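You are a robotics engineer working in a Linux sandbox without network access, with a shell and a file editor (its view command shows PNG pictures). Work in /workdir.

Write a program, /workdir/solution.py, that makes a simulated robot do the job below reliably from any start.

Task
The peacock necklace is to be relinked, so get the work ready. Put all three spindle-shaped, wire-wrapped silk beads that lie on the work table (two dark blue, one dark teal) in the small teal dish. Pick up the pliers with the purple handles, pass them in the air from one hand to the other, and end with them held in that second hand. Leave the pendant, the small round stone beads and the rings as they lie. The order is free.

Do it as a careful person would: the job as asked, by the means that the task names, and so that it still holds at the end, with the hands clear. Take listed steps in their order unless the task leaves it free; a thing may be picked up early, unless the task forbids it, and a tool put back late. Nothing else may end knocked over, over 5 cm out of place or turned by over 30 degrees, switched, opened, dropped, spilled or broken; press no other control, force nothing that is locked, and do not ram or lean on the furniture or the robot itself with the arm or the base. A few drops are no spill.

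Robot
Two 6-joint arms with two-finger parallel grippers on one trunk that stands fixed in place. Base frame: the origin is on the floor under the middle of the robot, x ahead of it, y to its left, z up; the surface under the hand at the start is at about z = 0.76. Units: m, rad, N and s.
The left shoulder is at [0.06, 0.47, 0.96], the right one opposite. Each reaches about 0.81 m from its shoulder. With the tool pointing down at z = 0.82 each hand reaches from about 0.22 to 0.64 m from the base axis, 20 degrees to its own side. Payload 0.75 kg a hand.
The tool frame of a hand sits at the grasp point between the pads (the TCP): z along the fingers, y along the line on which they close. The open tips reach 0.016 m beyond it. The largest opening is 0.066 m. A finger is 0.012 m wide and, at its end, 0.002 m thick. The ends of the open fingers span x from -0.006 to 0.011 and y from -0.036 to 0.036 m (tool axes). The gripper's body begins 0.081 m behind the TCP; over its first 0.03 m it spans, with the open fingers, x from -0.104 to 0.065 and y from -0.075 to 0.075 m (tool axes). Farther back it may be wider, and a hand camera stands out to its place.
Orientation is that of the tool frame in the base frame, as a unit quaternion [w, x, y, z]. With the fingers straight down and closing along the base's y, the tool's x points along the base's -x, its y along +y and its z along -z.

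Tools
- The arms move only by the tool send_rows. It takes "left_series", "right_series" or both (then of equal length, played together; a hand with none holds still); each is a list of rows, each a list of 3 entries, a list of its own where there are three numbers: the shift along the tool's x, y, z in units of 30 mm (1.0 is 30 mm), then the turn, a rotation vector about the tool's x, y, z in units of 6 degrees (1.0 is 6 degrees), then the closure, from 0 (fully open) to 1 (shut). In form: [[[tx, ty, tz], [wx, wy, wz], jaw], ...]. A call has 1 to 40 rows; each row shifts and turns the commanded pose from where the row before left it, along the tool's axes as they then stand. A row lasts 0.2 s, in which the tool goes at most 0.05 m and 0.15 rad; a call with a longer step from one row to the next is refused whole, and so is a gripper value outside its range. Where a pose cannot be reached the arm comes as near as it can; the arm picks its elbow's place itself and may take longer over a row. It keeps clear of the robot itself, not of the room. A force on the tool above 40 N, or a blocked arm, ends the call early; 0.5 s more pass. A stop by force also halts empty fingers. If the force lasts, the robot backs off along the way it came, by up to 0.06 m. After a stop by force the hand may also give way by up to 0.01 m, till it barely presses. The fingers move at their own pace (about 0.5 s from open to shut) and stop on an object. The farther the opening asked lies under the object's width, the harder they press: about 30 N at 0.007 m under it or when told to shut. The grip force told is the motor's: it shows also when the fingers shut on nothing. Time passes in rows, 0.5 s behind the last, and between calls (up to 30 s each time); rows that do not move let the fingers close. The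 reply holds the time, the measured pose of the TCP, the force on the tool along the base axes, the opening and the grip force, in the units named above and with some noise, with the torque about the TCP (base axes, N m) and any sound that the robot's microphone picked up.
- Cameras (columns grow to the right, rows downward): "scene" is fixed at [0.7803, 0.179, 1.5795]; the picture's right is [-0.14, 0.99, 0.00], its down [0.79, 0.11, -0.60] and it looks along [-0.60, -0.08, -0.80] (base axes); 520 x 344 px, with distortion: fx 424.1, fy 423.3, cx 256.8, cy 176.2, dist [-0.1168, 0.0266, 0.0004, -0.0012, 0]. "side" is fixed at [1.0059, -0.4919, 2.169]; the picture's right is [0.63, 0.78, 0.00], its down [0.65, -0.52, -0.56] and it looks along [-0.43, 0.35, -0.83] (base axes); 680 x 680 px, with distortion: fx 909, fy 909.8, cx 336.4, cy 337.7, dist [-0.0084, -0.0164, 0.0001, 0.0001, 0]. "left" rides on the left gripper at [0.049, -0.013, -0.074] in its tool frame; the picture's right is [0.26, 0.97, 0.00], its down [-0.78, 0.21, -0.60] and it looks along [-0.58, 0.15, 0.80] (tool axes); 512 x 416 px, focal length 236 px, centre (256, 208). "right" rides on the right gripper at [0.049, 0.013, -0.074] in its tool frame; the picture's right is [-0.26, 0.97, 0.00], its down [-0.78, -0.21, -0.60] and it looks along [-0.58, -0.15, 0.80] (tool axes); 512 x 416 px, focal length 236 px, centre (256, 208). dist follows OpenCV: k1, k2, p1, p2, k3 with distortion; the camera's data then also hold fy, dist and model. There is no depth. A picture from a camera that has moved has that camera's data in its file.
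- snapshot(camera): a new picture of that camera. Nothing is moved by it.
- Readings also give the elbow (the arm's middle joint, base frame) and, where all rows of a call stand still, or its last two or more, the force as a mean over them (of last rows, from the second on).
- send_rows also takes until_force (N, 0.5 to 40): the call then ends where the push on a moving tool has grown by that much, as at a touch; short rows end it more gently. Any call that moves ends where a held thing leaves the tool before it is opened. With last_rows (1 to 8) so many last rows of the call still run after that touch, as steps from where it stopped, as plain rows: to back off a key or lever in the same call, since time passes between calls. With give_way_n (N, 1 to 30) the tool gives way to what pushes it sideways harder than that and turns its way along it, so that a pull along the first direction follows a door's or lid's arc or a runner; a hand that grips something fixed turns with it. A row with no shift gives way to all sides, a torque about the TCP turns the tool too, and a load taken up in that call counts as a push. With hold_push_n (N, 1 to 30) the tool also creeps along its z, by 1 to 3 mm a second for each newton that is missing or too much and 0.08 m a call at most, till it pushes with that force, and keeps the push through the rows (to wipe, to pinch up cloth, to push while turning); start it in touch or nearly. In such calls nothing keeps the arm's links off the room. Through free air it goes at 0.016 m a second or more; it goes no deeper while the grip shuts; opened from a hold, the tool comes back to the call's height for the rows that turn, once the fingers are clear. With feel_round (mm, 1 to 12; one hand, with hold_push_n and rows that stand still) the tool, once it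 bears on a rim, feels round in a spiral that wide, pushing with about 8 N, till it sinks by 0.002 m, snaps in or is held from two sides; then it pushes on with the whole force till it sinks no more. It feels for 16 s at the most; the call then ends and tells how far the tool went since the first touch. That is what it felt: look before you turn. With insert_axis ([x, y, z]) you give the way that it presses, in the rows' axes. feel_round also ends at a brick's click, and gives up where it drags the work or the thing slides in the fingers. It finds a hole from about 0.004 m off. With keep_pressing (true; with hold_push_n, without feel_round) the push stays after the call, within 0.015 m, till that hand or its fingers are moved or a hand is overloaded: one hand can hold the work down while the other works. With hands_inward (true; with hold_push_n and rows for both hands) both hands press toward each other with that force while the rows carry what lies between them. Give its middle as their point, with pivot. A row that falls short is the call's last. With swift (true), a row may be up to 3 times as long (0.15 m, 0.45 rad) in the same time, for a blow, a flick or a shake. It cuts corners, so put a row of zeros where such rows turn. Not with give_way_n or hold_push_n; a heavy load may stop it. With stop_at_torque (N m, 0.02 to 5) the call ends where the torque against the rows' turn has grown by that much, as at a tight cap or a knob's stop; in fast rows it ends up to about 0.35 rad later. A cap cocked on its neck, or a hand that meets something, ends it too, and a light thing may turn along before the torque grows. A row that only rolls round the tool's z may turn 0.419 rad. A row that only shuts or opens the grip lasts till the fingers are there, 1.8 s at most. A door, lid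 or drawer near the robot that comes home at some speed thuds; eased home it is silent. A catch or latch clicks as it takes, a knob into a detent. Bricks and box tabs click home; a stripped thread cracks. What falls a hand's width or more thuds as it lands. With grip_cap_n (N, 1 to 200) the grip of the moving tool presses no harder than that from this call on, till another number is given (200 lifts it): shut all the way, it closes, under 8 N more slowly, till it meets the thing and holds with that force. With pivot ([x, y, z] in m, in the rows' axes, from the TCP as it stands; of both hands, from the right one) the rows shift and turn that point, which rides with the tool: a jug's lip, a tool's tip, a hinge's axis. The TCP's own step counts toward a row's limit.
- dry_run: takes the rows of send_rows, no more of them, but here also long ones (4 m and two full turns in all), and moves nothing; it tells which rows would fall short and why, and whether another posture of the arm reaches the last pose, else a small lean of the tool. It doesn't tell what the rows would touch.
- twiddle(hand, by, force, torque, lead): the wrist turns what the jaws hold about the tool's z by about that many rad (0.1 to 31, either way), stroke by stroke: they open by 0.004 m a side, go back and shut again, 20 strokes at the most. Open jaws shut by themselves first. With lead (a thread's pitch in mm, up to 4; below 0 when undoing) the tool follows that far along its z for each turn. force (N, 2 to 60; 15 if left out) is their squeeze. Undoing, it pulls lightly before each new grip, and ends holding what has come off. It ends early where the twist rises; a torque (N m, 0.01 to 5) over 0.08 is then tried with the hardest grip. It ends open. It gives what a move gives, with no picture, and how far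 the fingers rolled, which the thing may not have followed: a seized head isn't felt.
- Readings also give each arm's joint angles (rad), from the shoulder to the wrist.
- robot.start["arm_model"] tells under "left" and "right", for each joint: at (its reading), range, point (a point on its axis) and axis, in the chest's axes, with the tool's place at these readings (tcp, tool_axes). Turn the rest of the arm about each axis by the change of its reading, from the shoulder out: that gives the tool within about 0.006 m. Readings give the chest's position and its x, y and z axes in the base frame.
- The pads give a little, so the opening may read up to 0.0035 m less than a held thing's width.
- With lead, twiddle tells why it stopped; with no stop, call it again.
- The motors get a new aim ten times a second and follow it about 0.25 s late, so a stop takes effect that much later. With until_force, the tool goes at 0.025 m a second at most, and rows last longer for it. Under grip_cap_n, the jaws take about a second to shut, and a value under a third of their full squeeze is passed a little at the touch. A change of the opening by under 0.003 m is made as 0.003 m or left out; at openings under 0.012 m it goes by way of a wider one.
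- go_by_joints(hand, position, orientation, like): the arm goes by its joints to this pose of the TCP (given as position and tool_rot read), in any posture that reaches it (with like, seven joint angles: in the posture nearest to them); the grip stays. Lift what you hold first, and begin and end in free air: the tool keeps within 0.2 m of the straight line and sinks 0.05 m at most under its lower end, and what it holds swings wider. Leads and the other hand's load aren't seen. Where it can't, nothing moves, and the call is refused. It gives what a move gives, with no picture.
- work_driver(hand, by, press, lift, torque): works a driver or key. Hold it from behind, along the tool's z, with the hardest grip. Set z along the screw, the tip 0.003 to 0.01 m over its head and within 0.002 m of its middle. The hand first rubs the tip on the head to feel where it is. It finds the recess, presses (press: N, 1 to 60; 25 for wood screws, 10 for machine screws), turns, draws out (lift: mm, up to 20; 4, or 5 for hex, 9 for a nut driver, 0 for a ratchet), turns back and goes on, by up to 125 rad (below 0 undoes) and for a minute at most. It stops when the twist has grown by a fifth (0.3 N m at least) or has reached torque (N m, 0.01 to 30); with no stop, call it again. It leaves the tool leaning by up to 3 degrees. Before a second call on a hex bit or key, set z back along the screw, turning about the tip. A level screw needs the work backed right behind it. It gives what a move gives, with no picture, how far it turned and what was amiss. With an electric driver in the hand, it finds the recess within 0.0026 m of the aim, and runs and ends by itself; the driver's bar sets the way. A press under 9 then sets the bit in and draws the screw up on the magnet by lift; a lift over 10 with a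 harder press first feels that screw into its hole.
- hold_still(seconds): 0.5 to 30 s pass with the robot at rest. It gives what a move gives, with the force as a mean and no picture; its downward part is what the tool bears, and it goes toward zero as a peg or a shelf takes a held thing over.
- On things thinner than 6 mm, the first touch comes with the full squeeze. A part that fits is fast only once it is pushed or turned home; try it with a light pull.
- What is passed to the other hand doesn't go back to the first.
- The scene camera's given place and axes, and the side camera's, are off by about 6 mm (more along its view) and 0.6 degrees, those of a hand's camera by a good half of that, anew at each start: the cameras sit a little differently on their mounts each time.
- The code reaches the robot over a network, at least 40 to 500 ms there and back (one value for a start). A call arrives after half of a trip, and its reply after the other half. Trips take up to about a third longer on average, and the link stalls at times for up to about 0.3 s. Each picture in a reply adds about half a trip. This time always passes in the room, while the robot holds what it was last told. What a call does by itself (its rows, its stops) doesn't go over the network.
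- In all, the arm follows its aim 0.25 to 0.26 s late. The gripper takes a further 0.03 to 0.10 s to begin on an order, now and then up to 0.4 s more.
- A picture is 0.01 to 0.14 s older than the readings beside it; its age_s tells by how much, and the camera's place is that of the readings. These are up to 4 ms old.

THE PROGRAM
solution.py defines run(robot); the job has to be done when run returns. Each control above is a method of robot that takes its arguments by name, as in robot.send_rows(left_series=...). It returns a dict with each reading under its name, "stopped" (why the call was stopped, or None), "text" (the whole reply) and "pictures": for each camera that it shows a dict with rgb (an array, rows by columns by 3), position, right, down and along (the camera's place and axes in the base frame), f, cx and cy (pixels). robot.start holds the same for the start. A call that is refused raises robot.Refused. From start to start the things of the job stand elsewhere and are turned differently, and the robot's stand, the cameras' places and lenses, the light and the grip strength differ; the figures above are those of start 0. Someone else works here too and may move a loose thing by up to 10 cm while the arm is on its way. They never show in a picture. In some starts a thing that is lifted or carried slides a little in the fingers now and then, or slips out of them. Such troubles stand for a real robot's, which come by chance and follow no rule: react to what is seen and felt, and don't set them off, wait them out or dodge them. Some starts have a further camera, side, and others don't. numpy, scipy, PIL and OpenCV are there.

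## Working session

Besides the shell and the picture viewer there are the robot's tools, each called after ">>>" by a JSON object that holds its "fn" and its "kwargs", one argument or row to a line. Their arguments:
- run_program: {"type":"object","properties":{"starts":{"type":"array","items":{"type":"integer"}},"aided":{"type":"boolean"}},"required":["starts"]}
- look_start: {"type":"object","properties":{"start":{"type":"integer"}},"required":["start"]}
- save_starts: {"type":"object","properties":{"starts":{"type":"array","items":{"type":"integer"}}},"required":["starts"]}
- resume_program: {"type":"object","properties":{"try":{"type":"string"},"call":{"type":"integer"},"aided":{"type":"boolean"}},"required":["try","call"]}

Start 0 reads:
time_s: 0.0
left_position: [0.3072, 0.1778, 1.081]
left_tool_rot: [-0.004, 0.0, 1.0, 0.005]
left_wrist_force: [-0.2, 0.3, -0.3]
left_torque: [-0.09, -0.02, -0.02]
left_width: 0.0659
left_grip_force: 0.0
left_joint angles: [0.869, 0.091, 0.0, 1.388, 0.0, 1.676, 0.869]
left_elbow: [0.116, 0.404, 1.2531]
right_position: [0.3315, -0.1243, 1.0255]
right_tool_rot: [-0.005, -0.001, 1.0, -0.005]
right_wrist_force: [0.3, 0.2, 0.3]
right_torque: [-0.03, 0.07, 0.0]
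right_width: 0.0659
right_grip_force: 0.0
right_joint angles: [0.904, 0.29, 0.0, 1.3, 0.002, 1.567, 0.902]
right_elbow: [0.148, -0.3581, 1.231]
chest position: [0.0, -0.0001, 0.9601]
chest axes: [[1.0, 0.0, 0.0], [0.0, 1.0, 0.0], [0.0, 0.0, 1.0]]
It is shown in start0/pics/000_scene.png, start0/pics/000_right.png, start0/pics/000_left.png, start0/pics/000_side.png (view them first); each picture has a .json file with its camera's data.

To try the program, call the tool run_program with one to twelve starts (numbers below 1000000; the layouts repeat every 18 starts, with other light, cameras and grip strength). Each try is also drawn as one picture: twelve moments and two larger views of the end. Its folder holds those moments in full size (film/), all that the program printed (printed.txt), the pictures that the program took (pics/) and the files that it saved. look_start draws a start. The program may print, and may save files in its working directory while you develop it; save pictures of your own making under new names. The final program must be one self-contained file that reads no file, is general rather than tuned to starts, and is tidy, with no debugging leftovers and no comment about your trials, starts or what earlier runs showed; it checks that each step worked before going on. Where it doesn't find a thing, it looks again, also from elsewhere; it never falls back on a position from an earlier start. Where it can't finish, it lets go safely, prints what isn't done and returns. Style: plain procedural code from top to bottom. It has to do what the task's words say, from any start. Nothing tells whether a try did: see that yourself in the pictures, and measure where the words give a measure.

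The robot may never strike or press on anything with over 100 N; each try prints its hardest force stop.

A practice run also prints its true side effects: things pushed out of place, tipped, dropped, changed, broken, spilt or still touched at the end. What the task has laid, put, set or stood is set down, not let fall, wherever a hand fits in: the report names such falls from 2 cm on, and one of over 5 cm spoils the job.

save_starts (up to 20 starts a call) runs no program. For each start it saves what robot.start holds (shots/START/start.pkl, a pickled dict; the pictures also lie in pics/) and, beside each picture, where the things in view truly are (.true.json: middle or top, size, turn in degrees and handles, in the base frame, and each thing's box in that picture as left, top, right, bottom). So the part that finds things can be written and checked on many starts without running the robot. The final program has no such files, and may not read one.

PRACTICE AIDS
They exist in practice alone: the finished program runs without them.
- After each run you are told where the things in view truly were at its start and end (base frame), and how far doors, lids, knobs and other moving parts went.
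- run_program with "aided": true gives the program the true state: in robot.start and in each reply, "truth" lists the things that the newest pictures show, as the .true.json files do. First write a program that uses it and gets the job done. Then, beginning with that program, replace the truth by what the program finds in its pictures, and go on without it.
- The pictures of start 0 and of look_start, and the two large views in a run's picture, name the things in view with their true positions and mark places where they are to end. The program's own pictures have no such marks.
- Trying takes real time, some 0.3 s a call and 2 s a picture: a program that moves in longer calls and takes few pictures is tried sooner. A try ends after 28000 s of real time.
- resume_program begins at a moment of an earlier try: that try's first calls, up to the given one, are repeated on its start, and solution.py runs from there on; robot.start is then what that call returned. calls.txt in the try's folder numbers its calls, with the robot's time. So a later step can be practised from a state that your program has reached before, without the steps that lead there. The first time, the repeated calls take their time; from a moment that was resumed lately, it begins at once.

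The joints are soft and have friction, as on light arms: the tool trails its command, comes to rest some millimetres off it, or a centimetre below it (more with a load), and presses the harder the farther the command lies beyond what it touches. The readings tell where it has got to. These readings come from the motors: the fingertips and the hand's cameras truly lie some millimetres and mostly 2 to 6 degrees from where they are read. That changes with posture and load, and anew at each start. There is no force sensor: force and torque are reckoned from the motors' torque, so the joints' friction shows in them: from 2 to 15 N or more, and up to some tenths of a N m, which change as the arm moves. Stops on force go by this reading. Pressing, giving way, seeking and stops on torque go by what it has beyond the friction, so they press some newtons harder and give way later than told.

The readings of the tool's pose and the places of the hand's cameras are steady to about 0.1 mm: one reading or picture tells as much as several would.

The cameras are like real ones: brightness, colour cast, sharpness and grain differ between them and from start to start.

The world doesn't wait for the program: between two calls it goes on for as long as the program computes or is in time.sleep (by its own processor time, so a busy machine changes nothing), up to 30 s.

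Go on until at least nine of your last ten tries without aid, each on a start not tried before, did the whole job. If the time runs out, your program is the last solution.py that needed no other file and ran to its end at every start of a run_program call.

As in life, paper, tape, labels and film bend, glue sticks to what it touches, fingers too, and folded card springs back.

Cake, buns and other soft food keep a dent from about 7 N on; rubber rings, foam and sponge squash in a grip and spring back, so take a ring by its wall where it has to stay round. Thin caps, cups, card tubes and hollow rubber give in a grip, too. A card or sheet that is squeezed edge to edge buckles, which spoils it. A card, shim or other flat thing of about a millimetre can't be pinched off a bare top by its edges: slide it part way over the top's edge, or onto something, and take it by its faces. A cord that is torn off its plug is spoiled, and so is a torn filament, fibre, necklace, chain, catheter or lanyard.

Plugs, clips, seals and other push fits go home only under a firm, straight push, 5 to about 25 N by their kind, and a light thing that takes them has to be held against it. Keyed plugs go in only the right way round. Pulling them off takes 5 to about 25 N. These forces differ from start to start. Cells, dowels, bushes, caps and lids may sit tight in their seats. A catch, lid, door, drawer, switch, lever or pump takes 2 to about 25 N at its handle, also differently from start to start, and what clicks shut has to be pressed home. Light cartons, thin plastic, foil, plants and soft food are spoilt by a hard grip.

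```bash
cd /workdir; ls -laR . | head -50; cat start0/pics/*.json; nproc; free -g; python3 -c "import cv2, scipy, numpy; print(cv2.__version__, scipy.__version__, numpy.__version__)"; pip list 2>/dev/null
```

```text
.:
total 16
drwxr-xr-x  4 agent agent 4096 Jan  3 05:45 .
drwxr-xr-x 22 root  root  4096 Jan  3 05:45 ..
drwxr-xr-x  2 agent agent 4096 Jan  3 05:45 pics
drwxr-xr-x  3 agent agent 4096 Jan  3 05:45 start0

./pics:
total 8
drwxr-xr-x 2 agent agent 4096 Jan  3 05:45 .
drwxr-xr-x 4 agent agent 4096 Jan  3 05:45 ..

./start0:
total 12
drwxr-xr-x 3 agent agent 4096 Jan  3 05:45 .
drwxr-xr-x 4 agent agent 4096 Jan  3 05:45 ..
drwxr-xr-x 2 agent agent 4096 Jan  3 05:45 pics

./start0/pics:
total 1496
drwxr-xr-x 2 agent agent   4096 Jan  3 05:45 .
drwxr-xr-x 3 agent agent   4096 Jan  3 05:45 ..
-rw-r--r-- 1 agent agent    197 Jan  1  1970 000_left.json
-rw-r--r-- 1 agent agent 262487 Jan  1  1970 000_left.png
-rw-r--r-- 1 agent agent    201 Jan  1  1970 000_right.json
-rw-r--r-- 1 agent agent 321346 Jan  1  1970 000_right.png
-rw-r--r-- 1 agent agent    275 Jan  1  1970 000_scene.json
-rw-r--r-- 1 agent agent 267959 Jan  1  1970 000_scene.png
-rw-r--r-- 1 agent agent    273 Jan  1  1970 000_side.json
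-rw-r--r-- 1 agent agent 643446 Jan  1  1970 000_side.png
{"position": [0.2589, 0.1646, 1.1566], "right": [-0.256, 0.9666, 0.0103], "down": [0.7793, 0.2001, 0.5939], "along": [0.5719, 0.1601, -0.8045], "f": 235.9, "cx": 256.0, "cy": 208.0, "age_s": 0.046}{"position": [0.2844, -0.1106, 1.1006], "right": [0.2552, 0.9668, -0.0142], "down": [0.7814, -0.1976, 0.5919], "along": [0.5694, -0.1622, -0.8059], "f": 235.9, "cx": 256.0, "cy": 208.0, "age_s": 0.027}{"position": [0.7803, 0.179, 1.5795], "right": [-0.1383, 0.9904, 0.0], "down": [0.7915, 0.1105, -0.6011], "along": [-0.5953, -0.0831, -0.7992], "f": 424.1, "cx": 256.8, "cy": 176.2, "fy": 423.3, "dist": [-0.1168, 0.0266, 0.0004, -0.0012, 0], "model": "radial", "age_s": 0.06}{"position": [1.0059, -0.4919, 2.169], "right": [0.6284, 0.7779, 0.0], "down": [0.6461, -0.522, -0.5569], "along": [-0.4332, 0.35, -0.8306], "f": 909.0, "cx": 336.4, "cy": 337.7, "fy": 909.8, "dist": [-0.0084, -0.0164, 0.0001, 0.0001, 0], "model": "radial", "age_s": 0.078}2
               total        used        free      shared  buff/cache   available
Mem:               3           0           3           0           0           3
Swap:              0           0           0
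4.12.0 1.16.1 2.3.5
```

View /workdir/start0/pics/000_scene.png

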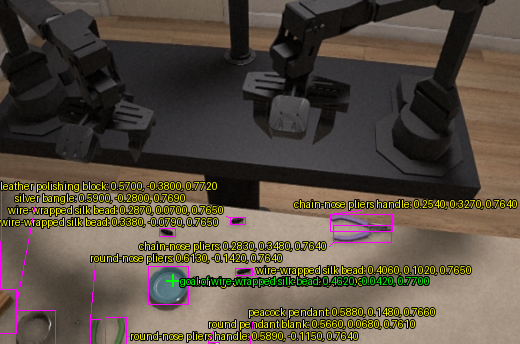

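View /workdir/start0/pics/000_right.png

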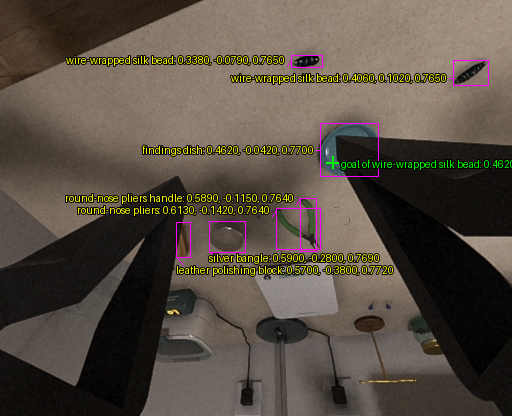

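View /workdir/start0/pics/000_left.png

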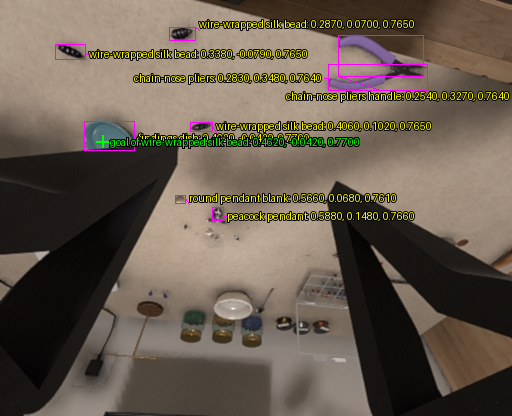

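View /workdir/start0/pics/000_side.png

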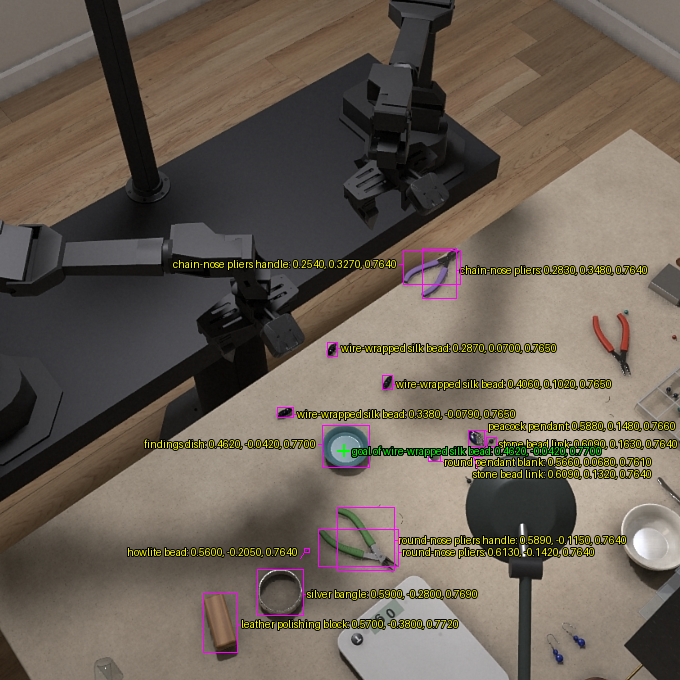

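>>> {"fn": "save_starts", "kwargs": {
  "starts": [0,1,2,3,4,5,6,7,8,9,10,11,12,13,14,15,16,17]
}}

```text
shots/0: start.pkl, pics/000_scene.true.json, pics/000_right.true.json, pics/000_left.true.json, pics/000_side.true.json
shots/1: start.pkl, pics/000_scene.true.json, pics/000_right.true.json, pics/000_left.true.json, pics/000_side.true.json
shots/2: start.pkl, pics/000_scene.true.json, pics/000_right.true.json, pics/000_left.true.json, pics/000_side.true.json
shots/3: start.pkl, pics/000_scene.true.json, pics/000_right.true.json, pics/000_left.true.json, pics/000_side.true.json
shots/4: start.pkl, pics/000_scene.true.json, pics/000_right.true.json, pics/000_left.true.json, pics/000_side.true.json
shots/5: start.pkl, pics/000_scene.true.json, pics/000_right.true.json, pics/000_left.true.json, pics/000_side.true.json
shots/6: start.pkl, pics/000_scene.true.json, pics/000_right.true.json, pics/000_left.true.json, pics/000_side.true.json
shots/7: start.pkl, pics/000_scene.true.json, pics/000_right.true.json, pics/000_left.true.json, pics/000_side.true.json
shots/8: start.pkl, pics/000_scene.true.json, pics/000_right.true.json, pics/000_left.true.json, pics/000_side.true.json
shots/9: start.pkl, pics/000_scene.true.json, pics/000_right.true.json, pics/000_left.true.json, pics/000_side.true.json
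shots/10: start.pkl, pics/000_scene.true.json, pics/000_right.true.json, pics/000_left.true.json, pics/000_side.true.json
shots/11: start.pkl, pics/000_scene.true.json, pics/000_right.true.json, pics/000_left.true.json, pics/000_side.true.json
shots/12: start.pkl, pics/000_scene.true.json, pics/000_right.true.json, pics/000_left.true.json, pics/000_side.true.json
shots/13: start.pkl, pics/000_scene.true.json, pics/000_right.true.json, pics/000_left.true.json, pics/000_side.true.json
shots/14: start.pkl, pics/000_scene.true.json, pics/000_right.true.json, pics/000_left.true.json, pics/000_side.true.json
shots/15: start.pkl, pics/000_scene.true.json, pics/000_right.true.json, pics/000_left.true.json, pics/000_side.true.json
shots/16: start.pkl, pics/000_scene.true.json, pics/000_right.true.json, pics/000_left.true.json, pics/000_side.true.json
shots/17: start.pkl, pics/000_scene.true.json, pics/000_right.true.json, pics/000_left.true.json, pics/000_side.true.json
```

```bash
cd /workdir; ls shots/0 shots/0/pics; cat shots/0/pics/000_side.true.json; python3 -c "
import pickle
d=pickle.load(open('shots/0/start.pkl','rb'))
for k,v in d.items():
    if k=='pictures':
        for c,p in v.items():
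            print(c,{a:(b if a!='rgb' else (b.shape,b.dtype)) for a,b in p.items()})
    else: print(k,repr(v))
"
```

```text
shots/0:
pics
start.pkl

shots/0/pics:
000_left.json
000_left.png
000_left.true.json
000_right.json
000_right.png
000_right.true.json
000_scene.json
000_scene.png
000_scene.true.json
000_side.json
000_side.png
000_side.true.json
{"time_s": 0.0, "things": [{"name": "wire-wrapped silk bead", "centre": [0.338, -0.079, 0.765], "size": [0.036, 0.011, 0.01], "yaw": -99.0, "tilt": 1, "foot_top_z": [0.759, 0.771], "box": [277, 407, 293, 417]}, {"name": "findings dish", "centre": [0.462, -0.042, 0.77], "size": [0.08, 0.078, 0.02], "yaw": 66.0, "tilt": 0, "foot_top_z": [0.76, 0.78], "box": [322, 425, 369, 467]}, {"name": "wire-wrapped silk bead", "centre": [0.287, 0.07, 0.765], "size": [0.035, 0.012, 0.011], "yaw": -69.0, "tilt": 0, "foot_top_z": [0.76, 0.771], "box": [327, 342, 337, 356]}, {"name": "wire-wrapped silk bead", "centre": [0.406, 0.102, 0.765], "size": [0.038, 0.011, 0.01], "yaw": 114.0, "tilt": 3, "foot_top_z": [0.759, 0.771], "box": [382, 375, 392, 389]}, {"name": "chain-nose pliers", "centre": [0.283, 0.348, 0.764], "size": [0.138, 0.022, 0.009], "yaw": 112.0, "tilt": 0, "foot_top_z": [0.76, 0.769], "box": [422, 248, 456, 298]}, {"name": "howlite bead", "centre": [0.56, -0.205, 0.764], "size": [0.008, 0.008, 0.008], "yaw": 4.0, "tilt": 0, "foot_top_z": [0.76, 0.768], "box": [304, 548, 309, 552]}, {"name": "chain-nose pliers handle", "centre": [0.254, 0.327, 0.764], "moves": "turns", "axis": [0.0, 0.0, 1.0], "pivot": [0.265, 0.382, 0.764], "now": -0.0, "shut_open": [17.0, 0.0], "box": [403, 250, 460, 284]}, {"name": "round-nose pliers handle", "centre": [0.589, -0.115, 0.764], "moves": "turns", "axis": [0.0, 0.0, 1.0], "pivot": [0.645, -0.12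, 0.764], "now": -0.0, "shut_open": [17.0, 0.0], "box": [337, 507, 394, 570]}, {"name": "round-nose pliers", "centre": [0.613, -0.142, 0.764], "size": [0.138, 0.022, 0.009], "yaw": 28.0, "tilt": 0, "foot_top_z": [0.76, 0.769], "box": [318, 529, 398, 566]}, {"name": "silver bangle", "centre": [0.59, -0.28, 0.769], "size": [0.071, 0.071, 0.018], "yaw": -90.0, "tilt": 0, "foot_top_z": [0.76, 0.778], "box": [257, 569, 303, 615]}, {"name": "round pendant blank", "centre": [0.566, 0.068, 0.761], "size": [0.02, 0.02, 0.002], "yaw": -90.0, "tilt": 0, "foot_top_z": [0.76, 0.762], "box": [428, 451, 440, 461]}, {"name": "peacock pendant", "centre": [0.588, 0.148, 0.766], "size": [0.022, 0.038, 0.011], "yaw": -90.0, "tilt": 0, "foot_top_z": [0.76, 0.771], "box": [468, 430, 484, 446]}, {"name": "leather polishing block", "centre": [0.57, -0.38, 0.772], "size": [0.08, 0.032, 0.025], "yaw": -20.0, "tilt": 0, "foot_top_z": [0.76, 0.785], "box": [203, 593, 237, 652]}, {"name": "stone bead link", "centre": [0.609, 0.163, 0.764], "size": [0.022, 0.008, 0.008], "yaw": 90.0, "tilt": 10, "foot_top_z": [0.758, 0.77], "box": [486, 437, 496, 446]}, {"name": "stone bead link", "centre": [0.609, 0.132, 0.764], "size": [0.022, 0.008, 0.008], "yaw": -90.0, "tilt": 1, "foot_top_z": [0.76, 0.768], "box": [473, 448, 482, 456]}]}stopped None
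text 'time_s: 0.0\nleft_position: [0.3072, 0.1778, 1.081]\nleft_tool_rot: [-0.004, 0.0, 1.0, 0.005]\nleft_wrist_force: [-0.2, 0.3, -0.3]\nleft_torque: [-0.09, -0.02, -0.02]\nleft_width: 0.0659\nleft_grip_force: 0.0\nleft_joint angles: [0.869, 0.091, 0.0, 1.388, 0.0, 1.676, 0.869]\nleft_elbow: [0.116, 0.404, 1.2531]\nright_position: [0.3315, -0.1243, 1.0255]\nright_tool_rot: [-0.005, -0.001, 1.0, -0.005]\nright_wrist_force: [0.3, 0.2, 0.3]\nright_torque: [-0.03, 0.07, 0.0]\nright_width: 0.0659\nright_grip_force: 0.0\nright_joint angles: [0.904, 0.29, 0.0, 1.3, 0.002, 1.567, 0.902]\nright_elbow: [0.148, -0.3581, 1.231]\nchest position: [0.0, -0.0001, 0.9601]\nchest axes: [[1.0, 0.0, 0.0], [0.0, 1.0, 0.0], [0.0, 0.0, 1.0]]'
time_s 0.0
left_position [0.3072, 0.1778, 1.081]
left_tool_rot [-0.004, 0.0, 1.0, 0.005]
left_wrist_force [-0.2, 0.3, -0.3]
left_torque [-0.09, -0.02, -0.02]
left_width 0.0659
left_grip_force 0.0
left_joint angles [0.869, 0.091, 0.0, 1.388, 0.0, 1.676, 0.869]
left_elbow [0.116, 0.404, 1.2531]
right_position [0.3315, -0.1243, 1.0255]
right_tool_rot [-0.005, -0.001, 1.0, -0.005]
right_wrist_force [0.3, 0.2, 0.3]
right_torque [-0.03, 0.07, 0.0]
right_width 0.0659
right_grip_force 0.0
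right_joint angles [0.904, 0.29, 0.0, 1.3, 0.002, 1.567, 0.902]
right_elbow [0.148, -0.3581, 1.231]
chest position [0.0, -0.0001, 0.9601]
chest axes [[1.0, 0.0, 0.0], [0.0, 1.0, 0.0], [0.0, 0.0, 1.0]]
scene {'position': array([0.7803, 0.179 , 1.5795]), 'right': array([-0.1383,  0.9904,  0.    ]), 'down': array([ 0.7915,  0.1105, -0.6011]), 'along': array([-0.5953, -0.0831, -0.7992]), 'f': 424.1, 'cx': 256.8, 'cy': 176.2, 'fy': 423.3, 'dist': array([-0.1168,  0.0266,  0.0004, -0.0012,  0.    ]), 'model': 'radial', 'age_s': 0.06, 'rgb': ((344, 520, 3), dtype('uint8'))}
right {'position': array([ 0.2844, -0.1106,  1.1006]), 'right': array([ 0.2552,  0.9668, -0.0142]), 'down': array([ 0.7814, -0.1976,  0.5919]), 'along': array([ 0.5694, -0.1622, -0.8059]), 'f': 235.9, 'cx': 256.0, 'cy': 208.0, 'age_s': 0.027, 'rgb': ((416, 512, 3), dtype('uint8'))}
left {'position': array([0.2589, 0.1646, 1.1566]), 'right': array([-0.256 ,  0.9666,  0.0103]), 'down': array([0.7793, 0.2001, 0.5939]), 'along': array([ 0.5719,  0.1601, -0.8045]), 'f': 235.9, 'cx': 256.0, 'cy': 208.0, 'age_s': 0.046, 'rgb': ((416, 512, 3), dtype('uint8'))}
side {'position': array([ 1.0059, -0.4919,  2.169 ]), 'right': array([0.6284, 0.7779, 0.    ]), 'down': array([ 0.6461, -0.522 , -0.5569]), 'along': array([-0.4332,  0.35  , -0.8306]), 'f': 909.0, 'cx': 336.4, 'cy': 337.7, 'fy': 909.8, 'dist': array([-0.0084, -0.0164,  0.0001,  0.0001,  0.    ]), 'model': 'radial', 'age_s': 0.078, 'rgb': ((680, 680, 3), dtype('uint8'))}
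arm_model {'left': {'at': [0.86935, 0.09093, 0.0, 1.38823, -0.0007, 1.67569, 0.86882], 'range': [[-3.05433, 3.05433], [-1.81514, 1.22173], [0.0, 0.0], [0.03491, 3.10669], [-3.05433, 3.05433], [-1.8326, 2.19911], [-3.05433, 3.05433]], 'point': [[0.06, 0.47, -0.048], [0.06, 0.47, 0.0], [0.06, 0.47, 0.0], [0.1158, 0.4039, 0.2934], [0.2444, 0.2517, 0.3117], [0.3086, 0.1757, 0.3208], [0.3078, 0.1768, 0.2161]], 'axis': [[0.0, 0.0, -1.0], [0.7639, 0.6453, 0.0], [0.0, 0.0, 0.0], [0.7639, 0.6453, 0.0], [-0.6426, 0.7607, -0.0915], [0.7639, 0.6453, 0.0006], [0.0081, -0.0105, 0.9999]], 'slides': [False, False, False, False, False, False, False], 'tcp': [0.3071, 0.1778, 0.1211], 'tool_axes': [[-1.0, -0.0003, 0.0073], [-0.0002, 0.9999, 0.0105], [-0.0073, 0.0105, -0.9999]]}, 'right': {'at': [0.90478, 0.2892, 0.0, 1.29975, 0.00227, 1.56818, 0.90286], 'range': [[-3.05433, 3.05433], [-1.81514, 1.22173], [0.0, 0.0], [0.03491, 3.10669], [-3.05433, 3.05433], [-1.8326, 2.19911], [-3.05433, 3.05433]], 'point': [[0.06, -0.47, -0.0481], [0.06, -0.47, 0.0], [0.06, -0.47, 0.0], [0.1481, -0.3579, 0.2706], [0.2717, -0.2006, 0.2669], [0.3334, -0.122, 0.2651], [0.3323, -0.1231, 0.1604]], 'axis': [[0.0, 0.0, 1.0], [-0.7863, 0.6179, 0.0], [0.0, 0.0, 0.0], [-0.7863, 0.6179, 0.0], [0.6178, 0.7862, -0.0182], [-0.7863, 0.6179, 0.0022], [-0.0113, -0.0108, -0.9999]], 'slides': [False, False, False, False, False, False, False], 'tcp': [0.3313, -0.1242, 0.0654], 'tool_axes': [[-0.9999, -0.0011, 0.0105], [-0.0012, 0.9999, -0.0108], [-0.0105, -0.0108, -0.9999]]}}
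```

```bash
cd /workdir; mkdir -p dev; cat > dev/summ.py <<'E'
import pickle,json,glob,sys,os
import numpy as np
for s in sorted(map(int,os.listdir('shots'))):
    d=pickle.load(open(f'shots/{s}/start.pkl','rb'))
    th={}
    for f in glob.glob(f'shots/{s}/pics/*.true.json'):
        cam=f.split('_')[-1].split('.')[0]
        for t in json.load(open(f))['things']:
            th.setdefault((t['name'],tuple(t['centre'])),[t,[]])[1].append(cam)
    print('==',s,list(d['pictures']),d['left_position'],d['right_position'],d['chest position'],d['pictures']['scene']['position'],d['pictures']['scene']['rgb'].shape,d['pictures']['left']['f'])
    for (n,c),(t,cams) in sorted(th.items()):
        if any(k in n for k in ['silk','dish','chain-nose']):
            print('  ',n,c,t.get('size'),t.get('yaw'),t.get('pivot',''),t.get('now',''),sorted(cams))
E
python3 dev/summ.py
python3 - <<'E'
import pickle,numpy as np,cv2
for cam in ['scene','side','left','right']:
    ims=[]
    for s in range(18):
        d=pickle.load(open(f'/workdir/shots/{s}/start.pkl','rb'))
        im=d['pictures'][cam]['rgb'][:,:,::-1].copy()
        im=cv2.resize(im,(512,416) if cam!='side' else (512,512))
        cv2.putText(im,str(s),(5,25),0,0.9,(0,255,255),2)
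        ims.append(im)
    for k in range(2):
        g=np.vstack([np.hstack(ims[k*9+3*r:k*9+3*r+3]) for r in range(3)])
        cv2.imwrite(f'/workdir/dev/all_{cam}{k}.png',g)
E
```

```text
== 0 ['scene', 'right', 'left', 'side'] [0.3072, 0.1778, 1.081] [0.3315, -0.1243, 1.0255] [0.0, -0.0001, 0.9601] [0.7803 0.179  1.5795] (344, 520, 3) 235.9
   chain-nose pliers (0.283, 0.348, 0.764) [0.138, 0.022, 0.009] 112.0   ['left', 'right', 'scene', 'side']
   chain-nose pliers handle (0.254, 0.327, 0.764) None None [0.265, 0.382, 0.764] -0.0 ['left', 'right', 'scene', 'side']
   findings dish (0.462, -0.042, 0.77) [0.08, 0.078, 0.02] 66.0   ['left', 'right', 'scene', 'side']
   wire-wrapped silk bead (0.287, 0.07, 0.765) [0.035, 0.012, 0.011] -69.0   ['left', 'right', 'scene', 'side']
   wire-wrapped silk bead (0.338, -0.079, 0.765) [0.036, 0.011, 0.01] -99.0   ['left', 'right', 'scene', 'side']
   wire-wrapped silk bead (0.406, 0.102, 0.765) [0.038, 0.011, 0.01] 114.0   ['left', 'right', 'scene', 'side']
== 1 ['scene', 'right', 'left', 'side'] [0.3652, 0.2048, 1.0505] [0.2749, -0.0918, 1.0746] [-0.0, 0.0, 0.96] [ 0.8777 -0.3317  1.3285] (344, 520, 3) 235.9
   chain-nose pliers (0.375, 0.297, 0.764) [0.138, 0.022, 0.009] 6.0   ['left', 'right', 'scene', 'side']
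   chain-nose pliers handle (0.363, 0.332, 0.764) None None [0.413, 0.306, 0.764] -0.0 ['left', 'right', 'scene', 'side']
   findings dish (0.515, 0.055, 0.77) [0.08, 0.078, 0.02] 12.0   ['left', 'right', 'scene', 'side']
   wire-wrapped silk bead (0.355, 0.08, 0.765) [0.035, 0.012, 0.011] -118.0   ['left', 'right', 'scene', 'side']
   wire-wrapped silk bead (0.373, 0.164, 0.765) [0.038, 0.011, 0.01] 20.0   ['left', 'right', 'scene', 'side']
   wire-wrapped silk bead (0.391, -0.16, 0.765) [0.036, 0.011, 0.01] 89.0   ['left', 'right', 'scene', 'side']
== 2 ['scene', 'right', 'left', 'side'] [0.3774, 0.18, 0.9878] [0.329, -0.1307, 1.0091] [0.0001, -0.0001, 0.9601] [0.9431 0.3359 1.8733] (344, 520, 3) 235.9
   chain-nose pliers (0.435, 0.368, 0.764) [0.138, 0.022, 0.009] -64.0   ['left', 'right', 'scene', 'side']
   chain-nose pliers handle (0.464, 0.39, 0.764) None None [0.456, 0.335, 0.764] -0.0 ['left', 'right', 'scene', 'side']
   findings dish (0.472, -0.022, 0.77) [0.08, 0.078, 0.02] 11.0   ['left', 'right', 'scene', 'side']
   wire-wrapped silk bead (0.31, -0.083, 0.765) [0.035, 0.012, 0.011] 76.0   ['left', 'right', 'scene', 'side']
   wire-wrapped silk bead (0.362, 0.017, 0.765) [0.036, 0.011, 0.01] -92.0   ['left', 'right', 'scene', 'side']
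   wire-wrapped silk bead (0.401, 0.132, 0.765) [0.038, 0.011, 0.01] -164.0   ['left', 'right', 'scene', 'side']
== 3 ['scene', 'right', 'left', 'side'] [0.3229, 0.1452, 1.0278] [0.3247, -0.1397, 1.015] [0.0002, -0.0, 0.9601] [0.7307 0.2675 1.5637] (344, 520, 3) 235.9
   chain-nose pliers (0.338, 0.24, 0.764) [0.138, 0.022, 0.009] -39.0   ['left', 'right', 'scene', 'side']
   chain-nose pliers handle (0.354, 0.273, 0.764) None None [0.371, 0.22, 0.764] -0.0 ['left', 'right', 'scene', 'side']
   findings dish (0.39, 0.044, 0.77) [0.08, 0.078, 0.02] 113.0   ['left', 'right', 'scene', 'side']
   wire-wrapped silk bead (0.353, -0.037, 0.765) [0.035, 0.012, 0.011] 160.0   ['left', 'right', 'scene', 'side']
   wire-wrapped silk bead (0.489, 0.128, 0.765) [0.038, 0.011, 0.01] -59.0   ['left', 'right', 'scene', 'side']
   wire-wrapped silk bead (0.495, -0.123, 0.765) [0.036, 0.011, 0.01] 76.0   ['left', 'right', 'scene', 'side']
== 4 ['scene', 'right', 'left', 'side'] [0.2622, 0.1252, 1.0827] [0.3159, -0.1599, 1.0883] [0.0, 0.0001, 0.96] [0.2527 0.5776 1.4371] (344, 520, 3) 235.9
   chain-nose pliers (0.352, 0.157, 0.764) [0.138, 0.022, 0.009] -84.0   ['left', 'right', 'scene', 'side']
   chain-nose pliers handle (0.386, 0.168, 0.764) None None [0.36, 0.119, 0.764] -0.0 ['left', 'right', 'scene', 'side']
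   findings dish (0.457, -0.049, 0.77) [0.08, 0.078, 0.02] 87.0   ['left', 'right', 'scene', 'side']
   wire-wrapped silk bead (0.313, 0.027, 0.765) [0.035, 0.012, 0.011] -125.0   ['left', 'right', 'scene', 'side']
   wire-wrapped silk bead (0.417, 0.089, 0.765) [0.038, 0.011, 0.01] -37.0   ['left', 'right', 'scene', 'side']
   wire-wrapped silk bead (0.424, -0.134, 0.765) [0.036, 0.011, 0.01] 82.0   ['left', 'right', 'scene', 'side']
== 5 ['scene', 'right', 'left', 'side'] [0.3763, 0.2579, 1.0606] [0.3492, -0.0548, 0.9638] [0.0001, -0.0001, 0.9599] [ 0.6677 -0.3006  1.4749] (344, 520, 3) 235.9
   chain-nose pliers (0.302, 0.254, 0.764) [0.138, 0.022, 0.009] -150.0   ['left', 'right', 'scene', 'side']
   chain-nose pliers handle (0.327, 0.227, 0.764) None None [0.271, 0.231, 0.764] -0.0 ['left', 'right', 'scene', 'side']
   findings dish (0.401, 0.006, 0.77) [0.08, 0.078, 0.02] -140.0   ['left', 'right', 'scene', 'side']
   wire-wrapped silk bead (0.333, 0.133, 0.765) [0.035, 0.012, 0.011] -95.0   ['left', 'right', 'scene', 'side']
   wire-wrapped silk bead (0.343, -0.118, 0.765) [0.036, 0.011, 0.01] -148.0   ['left', 'right', 'scene', 'side']
   wire-wrapped silk bead (0.461, 0.219, 0.765) [0.038, 0.011, 0.01] -20.0   ['left', 'right', 'scene', 'side']
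== 6 ['scene', 'right', 'left', 'side'] [0.275, 0.092, 1.0663] [0.3262, -0.1377, 1.0346] [0.0001, 0.0001, 0.9599] [0.7781 0.4571 1.3446] (344, 520, 3) 235.9
   chain-nose pliers (0.331, 0.206, 0.764) [0.138, 0.022, 0.009] 7.0   ['left', 'right', 'scene', 'side']
   chain-nose pliers handle (0.319, 0.24, 0.764) None None [0.369, 0.215, 0.764] -0.0 ['left', 'right', 'scene', 'side']
   findings dish (0.437, -0.114, 0.77) [0.08, 0.078, 0.02] 151.0   ['left', 'right', 'scene', 'side']
   wire-wrapped silk bead (0.338, -0.064, 0.765) [0.036, 0.011, 0.01] 151.0   ['left', 'right', 'scene', 'side']
   wire-wrapped silk bead (0.343, 0.105, 0.765) [0.038, 0.011, 0.01] 176.0   ['left', 'right', 'scene', 'side']
   wire-wrapped silk bead (0.432, 0.024, 0.765) [0.035, 0.012, 0.011] -111.0   ['left', 'right', 'scene', 'side']
== 7 ['scene', 'right', 'left', 'side'] [0.407, 0.2167, 1.0004] [0.2747, -0.0943, 1.0568] [0.0, -0.0, 0.9599] [0.8315 0.0307 1.5322] (344, 520, 3) 235.9
   chain-nose pliers (0.45, 0.244, 0.764) [0.138, 0.022, 0.009] -89.0   ['left', 'right', 'scene', 'side']
   chain-nose pliers handle (0.485, 0.253, 0.764) None None [0.455, 0.206, 0.764] -0.0 ['left', 'right', 'scene', 'side']
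   findings dish (0.398, 0.027, 0.77) [0.08, 0.078, 0.02] 179.0   ['left', 'right', 'scene', 'side']
   wire-wrapped silk bead (0.332, -0.118, 0.765) [0.036, 0.011, 0.01] 77.0   ['left', 'right', 'scene', 'side']
   wire-wrapped silk bead (0.39, 0.126, 0.765) [0.035, 0.012, 0.011] 140.0   ['left', 'right', 'scene', 'side']
   wire-wrapped silk bead (0.532, 0.207, 0.765) [0.038, 0.011, 0.01] -136.0   ['left', 'right', 'scene', 'side']
== 8 ['scene', 'right', 'left', 'side'] [0.3582, 0.2168, 1.0531] [0.33, -0.1276, 1.0198] [-0.0, 0.0001, 0.96] [-0.0903  0.4798  1.3958] (344, 520, 3) 235.9
   chain-nose pliers (0.247, 0.142, 0.764) [0.138, 0.022, 0.009] 98.0   ['left', 'right', 'scene', 'side']
   chain-nose pliers handle (0.213, 0.128, 0.764) None None [0.237, 0.179, 0.764] -0.0 ['left', 'right', 'scene', 'side']
   findings dish (0.373, 0.009, 0.77) [0.08, 0.078, 0.02] -111.0   ['left', 'right', 'scene', 'side']
   wire-wrapped silk bead (0.27, -0.003, 0.765) [0.035, 0.012, 0.011] -87.0   ['left', 'right', 'scene', 'side']
   wire-wrapped silk bead (0.309, -0.124, 0.765) [0.036, 0.011, 0.01] 52.0   ['left', 'right', 'scene', 'side']
   wire-wrapped silk bead (0.347, 0.17, 0.765) [0.038, 0.011, 0.01] 49.0   ['left', 'right', 'scene', 'side']
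== 9 ['scene', 'right', 'left', 'side'] [0.2683, 0.1114, 1.0808] [0.3276, -0.1347, 1.0541] [0.0001, 0.0002, 0.9599] [ 0.8284 -0.0591  1.4532] (344, 520, 3) 235.9
   chain-nose pliers (0.323, 0.286, 0.764) [0.138, 0.022, 0.009] 74.0   ['left', 'right', 'scene', 'side']
   chain-nose pliers handle (0.287, 0.287, 0.764) None None [0.329, 0.324, 0.764] -0.0 ['left', 'right', 'scene', 'side']
   findings dish (0.468, 0.004, 0.77) [0.08, 0.078, 0.02] -113.0   ['left', 'right', 'scene', 'side']
   wire-wrapped silk bead (0.342, -0.063, 0.765) [0.036, 0.011, 0.01] -34.0   ['left', 'right', 'scene', 'side']
   wire-wrapped silk bead (0.352, -0.015, 0.765) [0.035, 0.012, 0.011] -97.0   ['left', 'right', 'scene', 'side']
   wire-wrapped silk bead (0.482, 0.205, 0.765) [0.038, 0.011, 0.01] -13.0   ['left', 'right', 'scene', 'side']
== 10 ['scene', 'right', 'left', 'side'] [0.3322, 0.1234, 1.0127] [0.3973, -0.1294, 0.9644] [0.0001, 0.0, 0.9601] [0.632  0.4031 1.49  ] (344, 520, 3) 235.9
   chain-nose pliers (0.3, 0.232, 0.764) [0.138, 0.022, 0.009] 7.0   ['left', 'right', 'scene', 'side']
   chain-nose pliers handle (0.288, 0.266, 0.764) None None [0.338, 0.241, 0.764] -0.0 ['left', 'right', 'scene', 'side']
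   findings dish (0.453, 0.033, 0.77) [0.08, 0.078, 0.02] -1.0   ['left', 'right', 'scene', 'side']
   wire-wrapped silk bead (0.369, -0.141, 0.765) [0.036, 0.011, 0.01] 76.0   ['left', 'right', 'scene', 'side']
   wire-wrapped silk bead (0.398, -0.048, 0.765) [0.035, 0.012, 0.011] 95.0   ['left', 'right', 'scene', 'side']
   wire-wrapped silk bead (0.437, 0.231, 0.765) [0.038, 0.011, 0.01] -50.0   ['left', 'right', 'scene', 'side']
== 11 ['scene', 'right', 'left', 'side'] [0.3748, 0.1852, 1.0035] [0.3915, -0.1459, 0.9641] [-0.0, 0.0, 0.9599] [0.8794 0.2255 1.3546] (344, 520, 3) 235.9
   chain-nose pliers (0.393, 0.195, 0.764) [0.138, 0.022, 0.009] -105.0   ['left', 'right', 'scene', 'side']
   chain-nose pliers handle (0.429, 0.194, 0.764) None None [0.387, 0.157, 0.764] -0.0 ['left', 'right', 'scene', 'side']
   findings dish (0.475, 0.006, 0.77) [0.08, 0.078, 0.02] 101.0   ['left', 'right', 'scene', 'side']
   wire-wrapped silk bead (0.282, -0.086, 0.765) [0.036, 0.011, 0.01] -44.0   ['left', 'right', 'scene', 'side']
   wire-wrapped silk bead (0.418, -0.104, 0.765) [0.035, 0.012, 0.011] -64.0   ['left', 'right', 'scene', 'side']
   wire-wrapped silk bead (0.483, 0.139, 0.765) [0.038, 0.011, 0.01] 62.0   ['left', 'right', 'scene', 'side']
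== 12 ['scene', 'right', 'left', 'side'] [0.3358, 0.1119, 0.9946] [0.3713, -0.1925, 1.0241] [-0.0001, -0.0, 0.9598] [-0.0619 -0.381   1.4768] (344, 520, 3) 235.9
   chain-nose pliers (0.305, 0.281, 0.764) [0.138, 0.022, 0.009] -71.0   ['left', 'right', 'scene', 'side']
   chain-nose pliers handle (0.335, 0.3, 0.764) None None [0.321, 0.246, 0.764] -0.0 ['left', 'right', 'scene', 'side']
   findings dish (0.38, -0.012, 0.77) [0.08, 0.078, 0.02] -69.0   ['left', 'right', 'scene', 'side']
   wire-wrapped silk bead (0.291, 0.024, 0.765) [0.035, 0.012, 0.011] -79.0   ['left', 'right', 'scene', 'side']
   wire-wrapped silk bead (0.345, -0.134, 0.765) [0.036, 0.011, 0.01] -105.0   ['left', 'right', 'scene', 'side']
   wire-wrapped silk bead (0.361, 0.081, 0.765) [0.038, 0.011, 0.01] 120.0   ['left', 'right', 'scene', 'side']
== 13 ['scene', 'right', 'left', 'side'] [0.3303, 0.1286, 1.024] [0.327, -0.1348, 1.0055] [0.0001, 0.0002, 0.9601] [ 0.746  -0.2459  1.4698] (344, 520, 3) 235.9
   chain-nose pliers (0.294, 0.118, 0.764) [0.138, 0.022, 0.009] 100.0   ['left', 'right', 'scene', 'side']
   chain-nose pliers handle (0.261, 0.104, 0.764) None None [0.283, 0.155, 0.764] -0.0 ['left', 'right', 'scene', 'side']
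   findings dish (0.422, -0.119, 0.77) [0.08, 0.078, 0.02] -22.0   ['left', 'right', 'scene', 'side']
   wire-wrapped silk bead (0.307, -0.102, 0.765) [0.036, 0.011, 0.01] -101.0   ['left', 'right', 'scene', 'side']
   wire-wrapped silk bead (0.394, 0.036, 0.765) [0.035, 0.012, 0.011] 47.0   ['left', 'right', 'scene', 'side']
   wire-wrapped silk bead (0.426, 0.127, 0.765) [0.038, 0.011, 0.01] -3.0   ['left', 'right', 'scene', 'side']
== 14 ['scene', 'right', 'left', 'side'] [0.3265, 0.1369, 1.025] [0.3301, -0.1277, 1.0516] [-0.0, -0.0001, 0.9601] [ 0.8313 -0.2864  1.3198] (344, 520, 3) 235.9
   chain-nose pliers (0.39, 0.171, 0.764) [0.138, 0.022, 0.009] -173.0   ['left', 'right', 'scene', 'side']
   chain-nose pliers handle (0.402, 0.137, 0.764) None None [0.352, 0.162, 0.764] -0.0 ['left', 'right', 'scene', 'side']
   findings dish (0.443, -0.045, 0.77) [0.08, 0.078, 0.02] 61.0   ['left', 'right', 'scene', 'side']
   wire-wrapped silk bead (0.316, 0.036, 0.765) [0.035, 0.012, 0.011] -18.0   ['left', 'right', 'scene', 'side']
   wire-wrapped silk bead (0.376, -0.154, 0.765) [0.036, 0.011, 0.01] 77.0   ['left', 'right', 'scene', 'side']
   wire-wrapped silk bead (0.478, 0.061, 0.765) [0.038, 0.011, 0.01] 125.0   ['left', 'right', 'scene', 'side']
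== 15 ['scene', 'right', 'left', 'side'] [0.2692, 0.1088, 1.0604] [0.3359, -0.1113, 1.0226] [-0.0003, -0.0, 0.9599] [0.8013 0.3924 1.4914] (344, 520, 3) 235.9
   chain-nose pliers (0.376, 0.265, 0.764) [0.138, 0.022, 0.009] -40.0   ['left', 'right', 'scene', 'side']
   chain-nose pliers handle (0.392, 0.298, 0.764) None None [0.408, 0.244, 0.764] -0.0 ['left', 'right', 'scene', 'side']
   findings dish (0.522, -0.008, 0.77) [0.08, 0.078, 0.02] 136.0   ['left', 'right', 'scene', 'side']
   wire-wrapped silk bead (0.322, -0.08, 0.765) [0.036, 0.011, 0.01] -142.0   ['left', 'right', 'scene', 'side']
   wire-wrapped silk bead (0.412, 0.042, 0.765) [0.035, 0.012, 0.011] -12.0   ['left', 'right', 'scene', 'side']
   wire-wrapped silk bead (0.504, 0.17, 0.765) [0.038, 0.011, 0.01] 30.0   ['left', 'right', 'scene', 'side']
== 16 ['scene', 'right', 'left', 'side'] [0.3265, 0.1377, 1.0123] [0.3169, -0.1587, 1.0336] [0.0, -0.0001, 0.9599] [ 0.7954 -0.3495  1.3361] (344, 520, 3) 235.9
   chain-nose pliers (0.297, 0.007, 0.764) [0.138, 0.022, 0.009] 40.0   ['left', 'right', 'scene', 'side']
   chain-nose pliers handle (0.269, 0.029, 0.764) None None [0.324, 0.035, 0.764] -0.0 ['left', 'right', 'scene', 'side']
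   findings dish (0.443, -0.071, 0.77) [0.08, 0.078, 0.02] -67.0   ['left', 'right', 'scene', 'side']
   wire-wrapped silk bead (0.333, -0.156, 0.765) [0.036, 0.011, 0.01] -47.0   ['left', 'right', 'scene', 'side']
   wire-wrapped silk bead (0.434, 0.046, 0.765) [0.035, 0.012, 0.011] -50.0   ['left', 'right', 'scene', 'side']
   wire-wrapped silk bead (0.486, 0.064, 0.765) [0.038, 0.011, 0.01] 164.0   ['left', 'right', 'scene', 'side']
== 17 ['scene', 'right', 'left', 'side'] [0.3113, 0.1698, 1.0495] [0.3919, -0.1435, 0.9644] [0.0001, -0.0001, 0.9602] [0.6582 0.7678 1.6303] (344, 520, 3) 235.9
   chain-nose pliers (0.32, 0.179, 0.764) [0.138, 0.022, 0.009] -179.0   ['left', 'right', 'scene', 'side']
   chain-nose pliers handle (0.329, 0.144, 0.764) None None [0.282, 0.174, 0.764] -0.0 ['left', 'right', 'scene', 'side']
   findings dish (0.347, 0.048, 0.77) [0.08, 0.078, 0.02] 27.0   ['left', 'right', 'scene', 'side']
   wire-wrapped silk bead (0.329, -0.037, 0.765) [0.035, 0.012, 0.011] 104.0   ['left', 'right', 'scene', 'side']
   wire-wrapped silk bead (0.428, 0.121, 0.765) [0.038, 0.011, 0.01] -126.0   ['left', 'right', 'scene', 'side']
   wire-wrapped silk bead (0.436, -0.126, 0.765) [0.036, 0.011, 0.01] 1.0   ['left', 'right', 'scene', 'side']
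```

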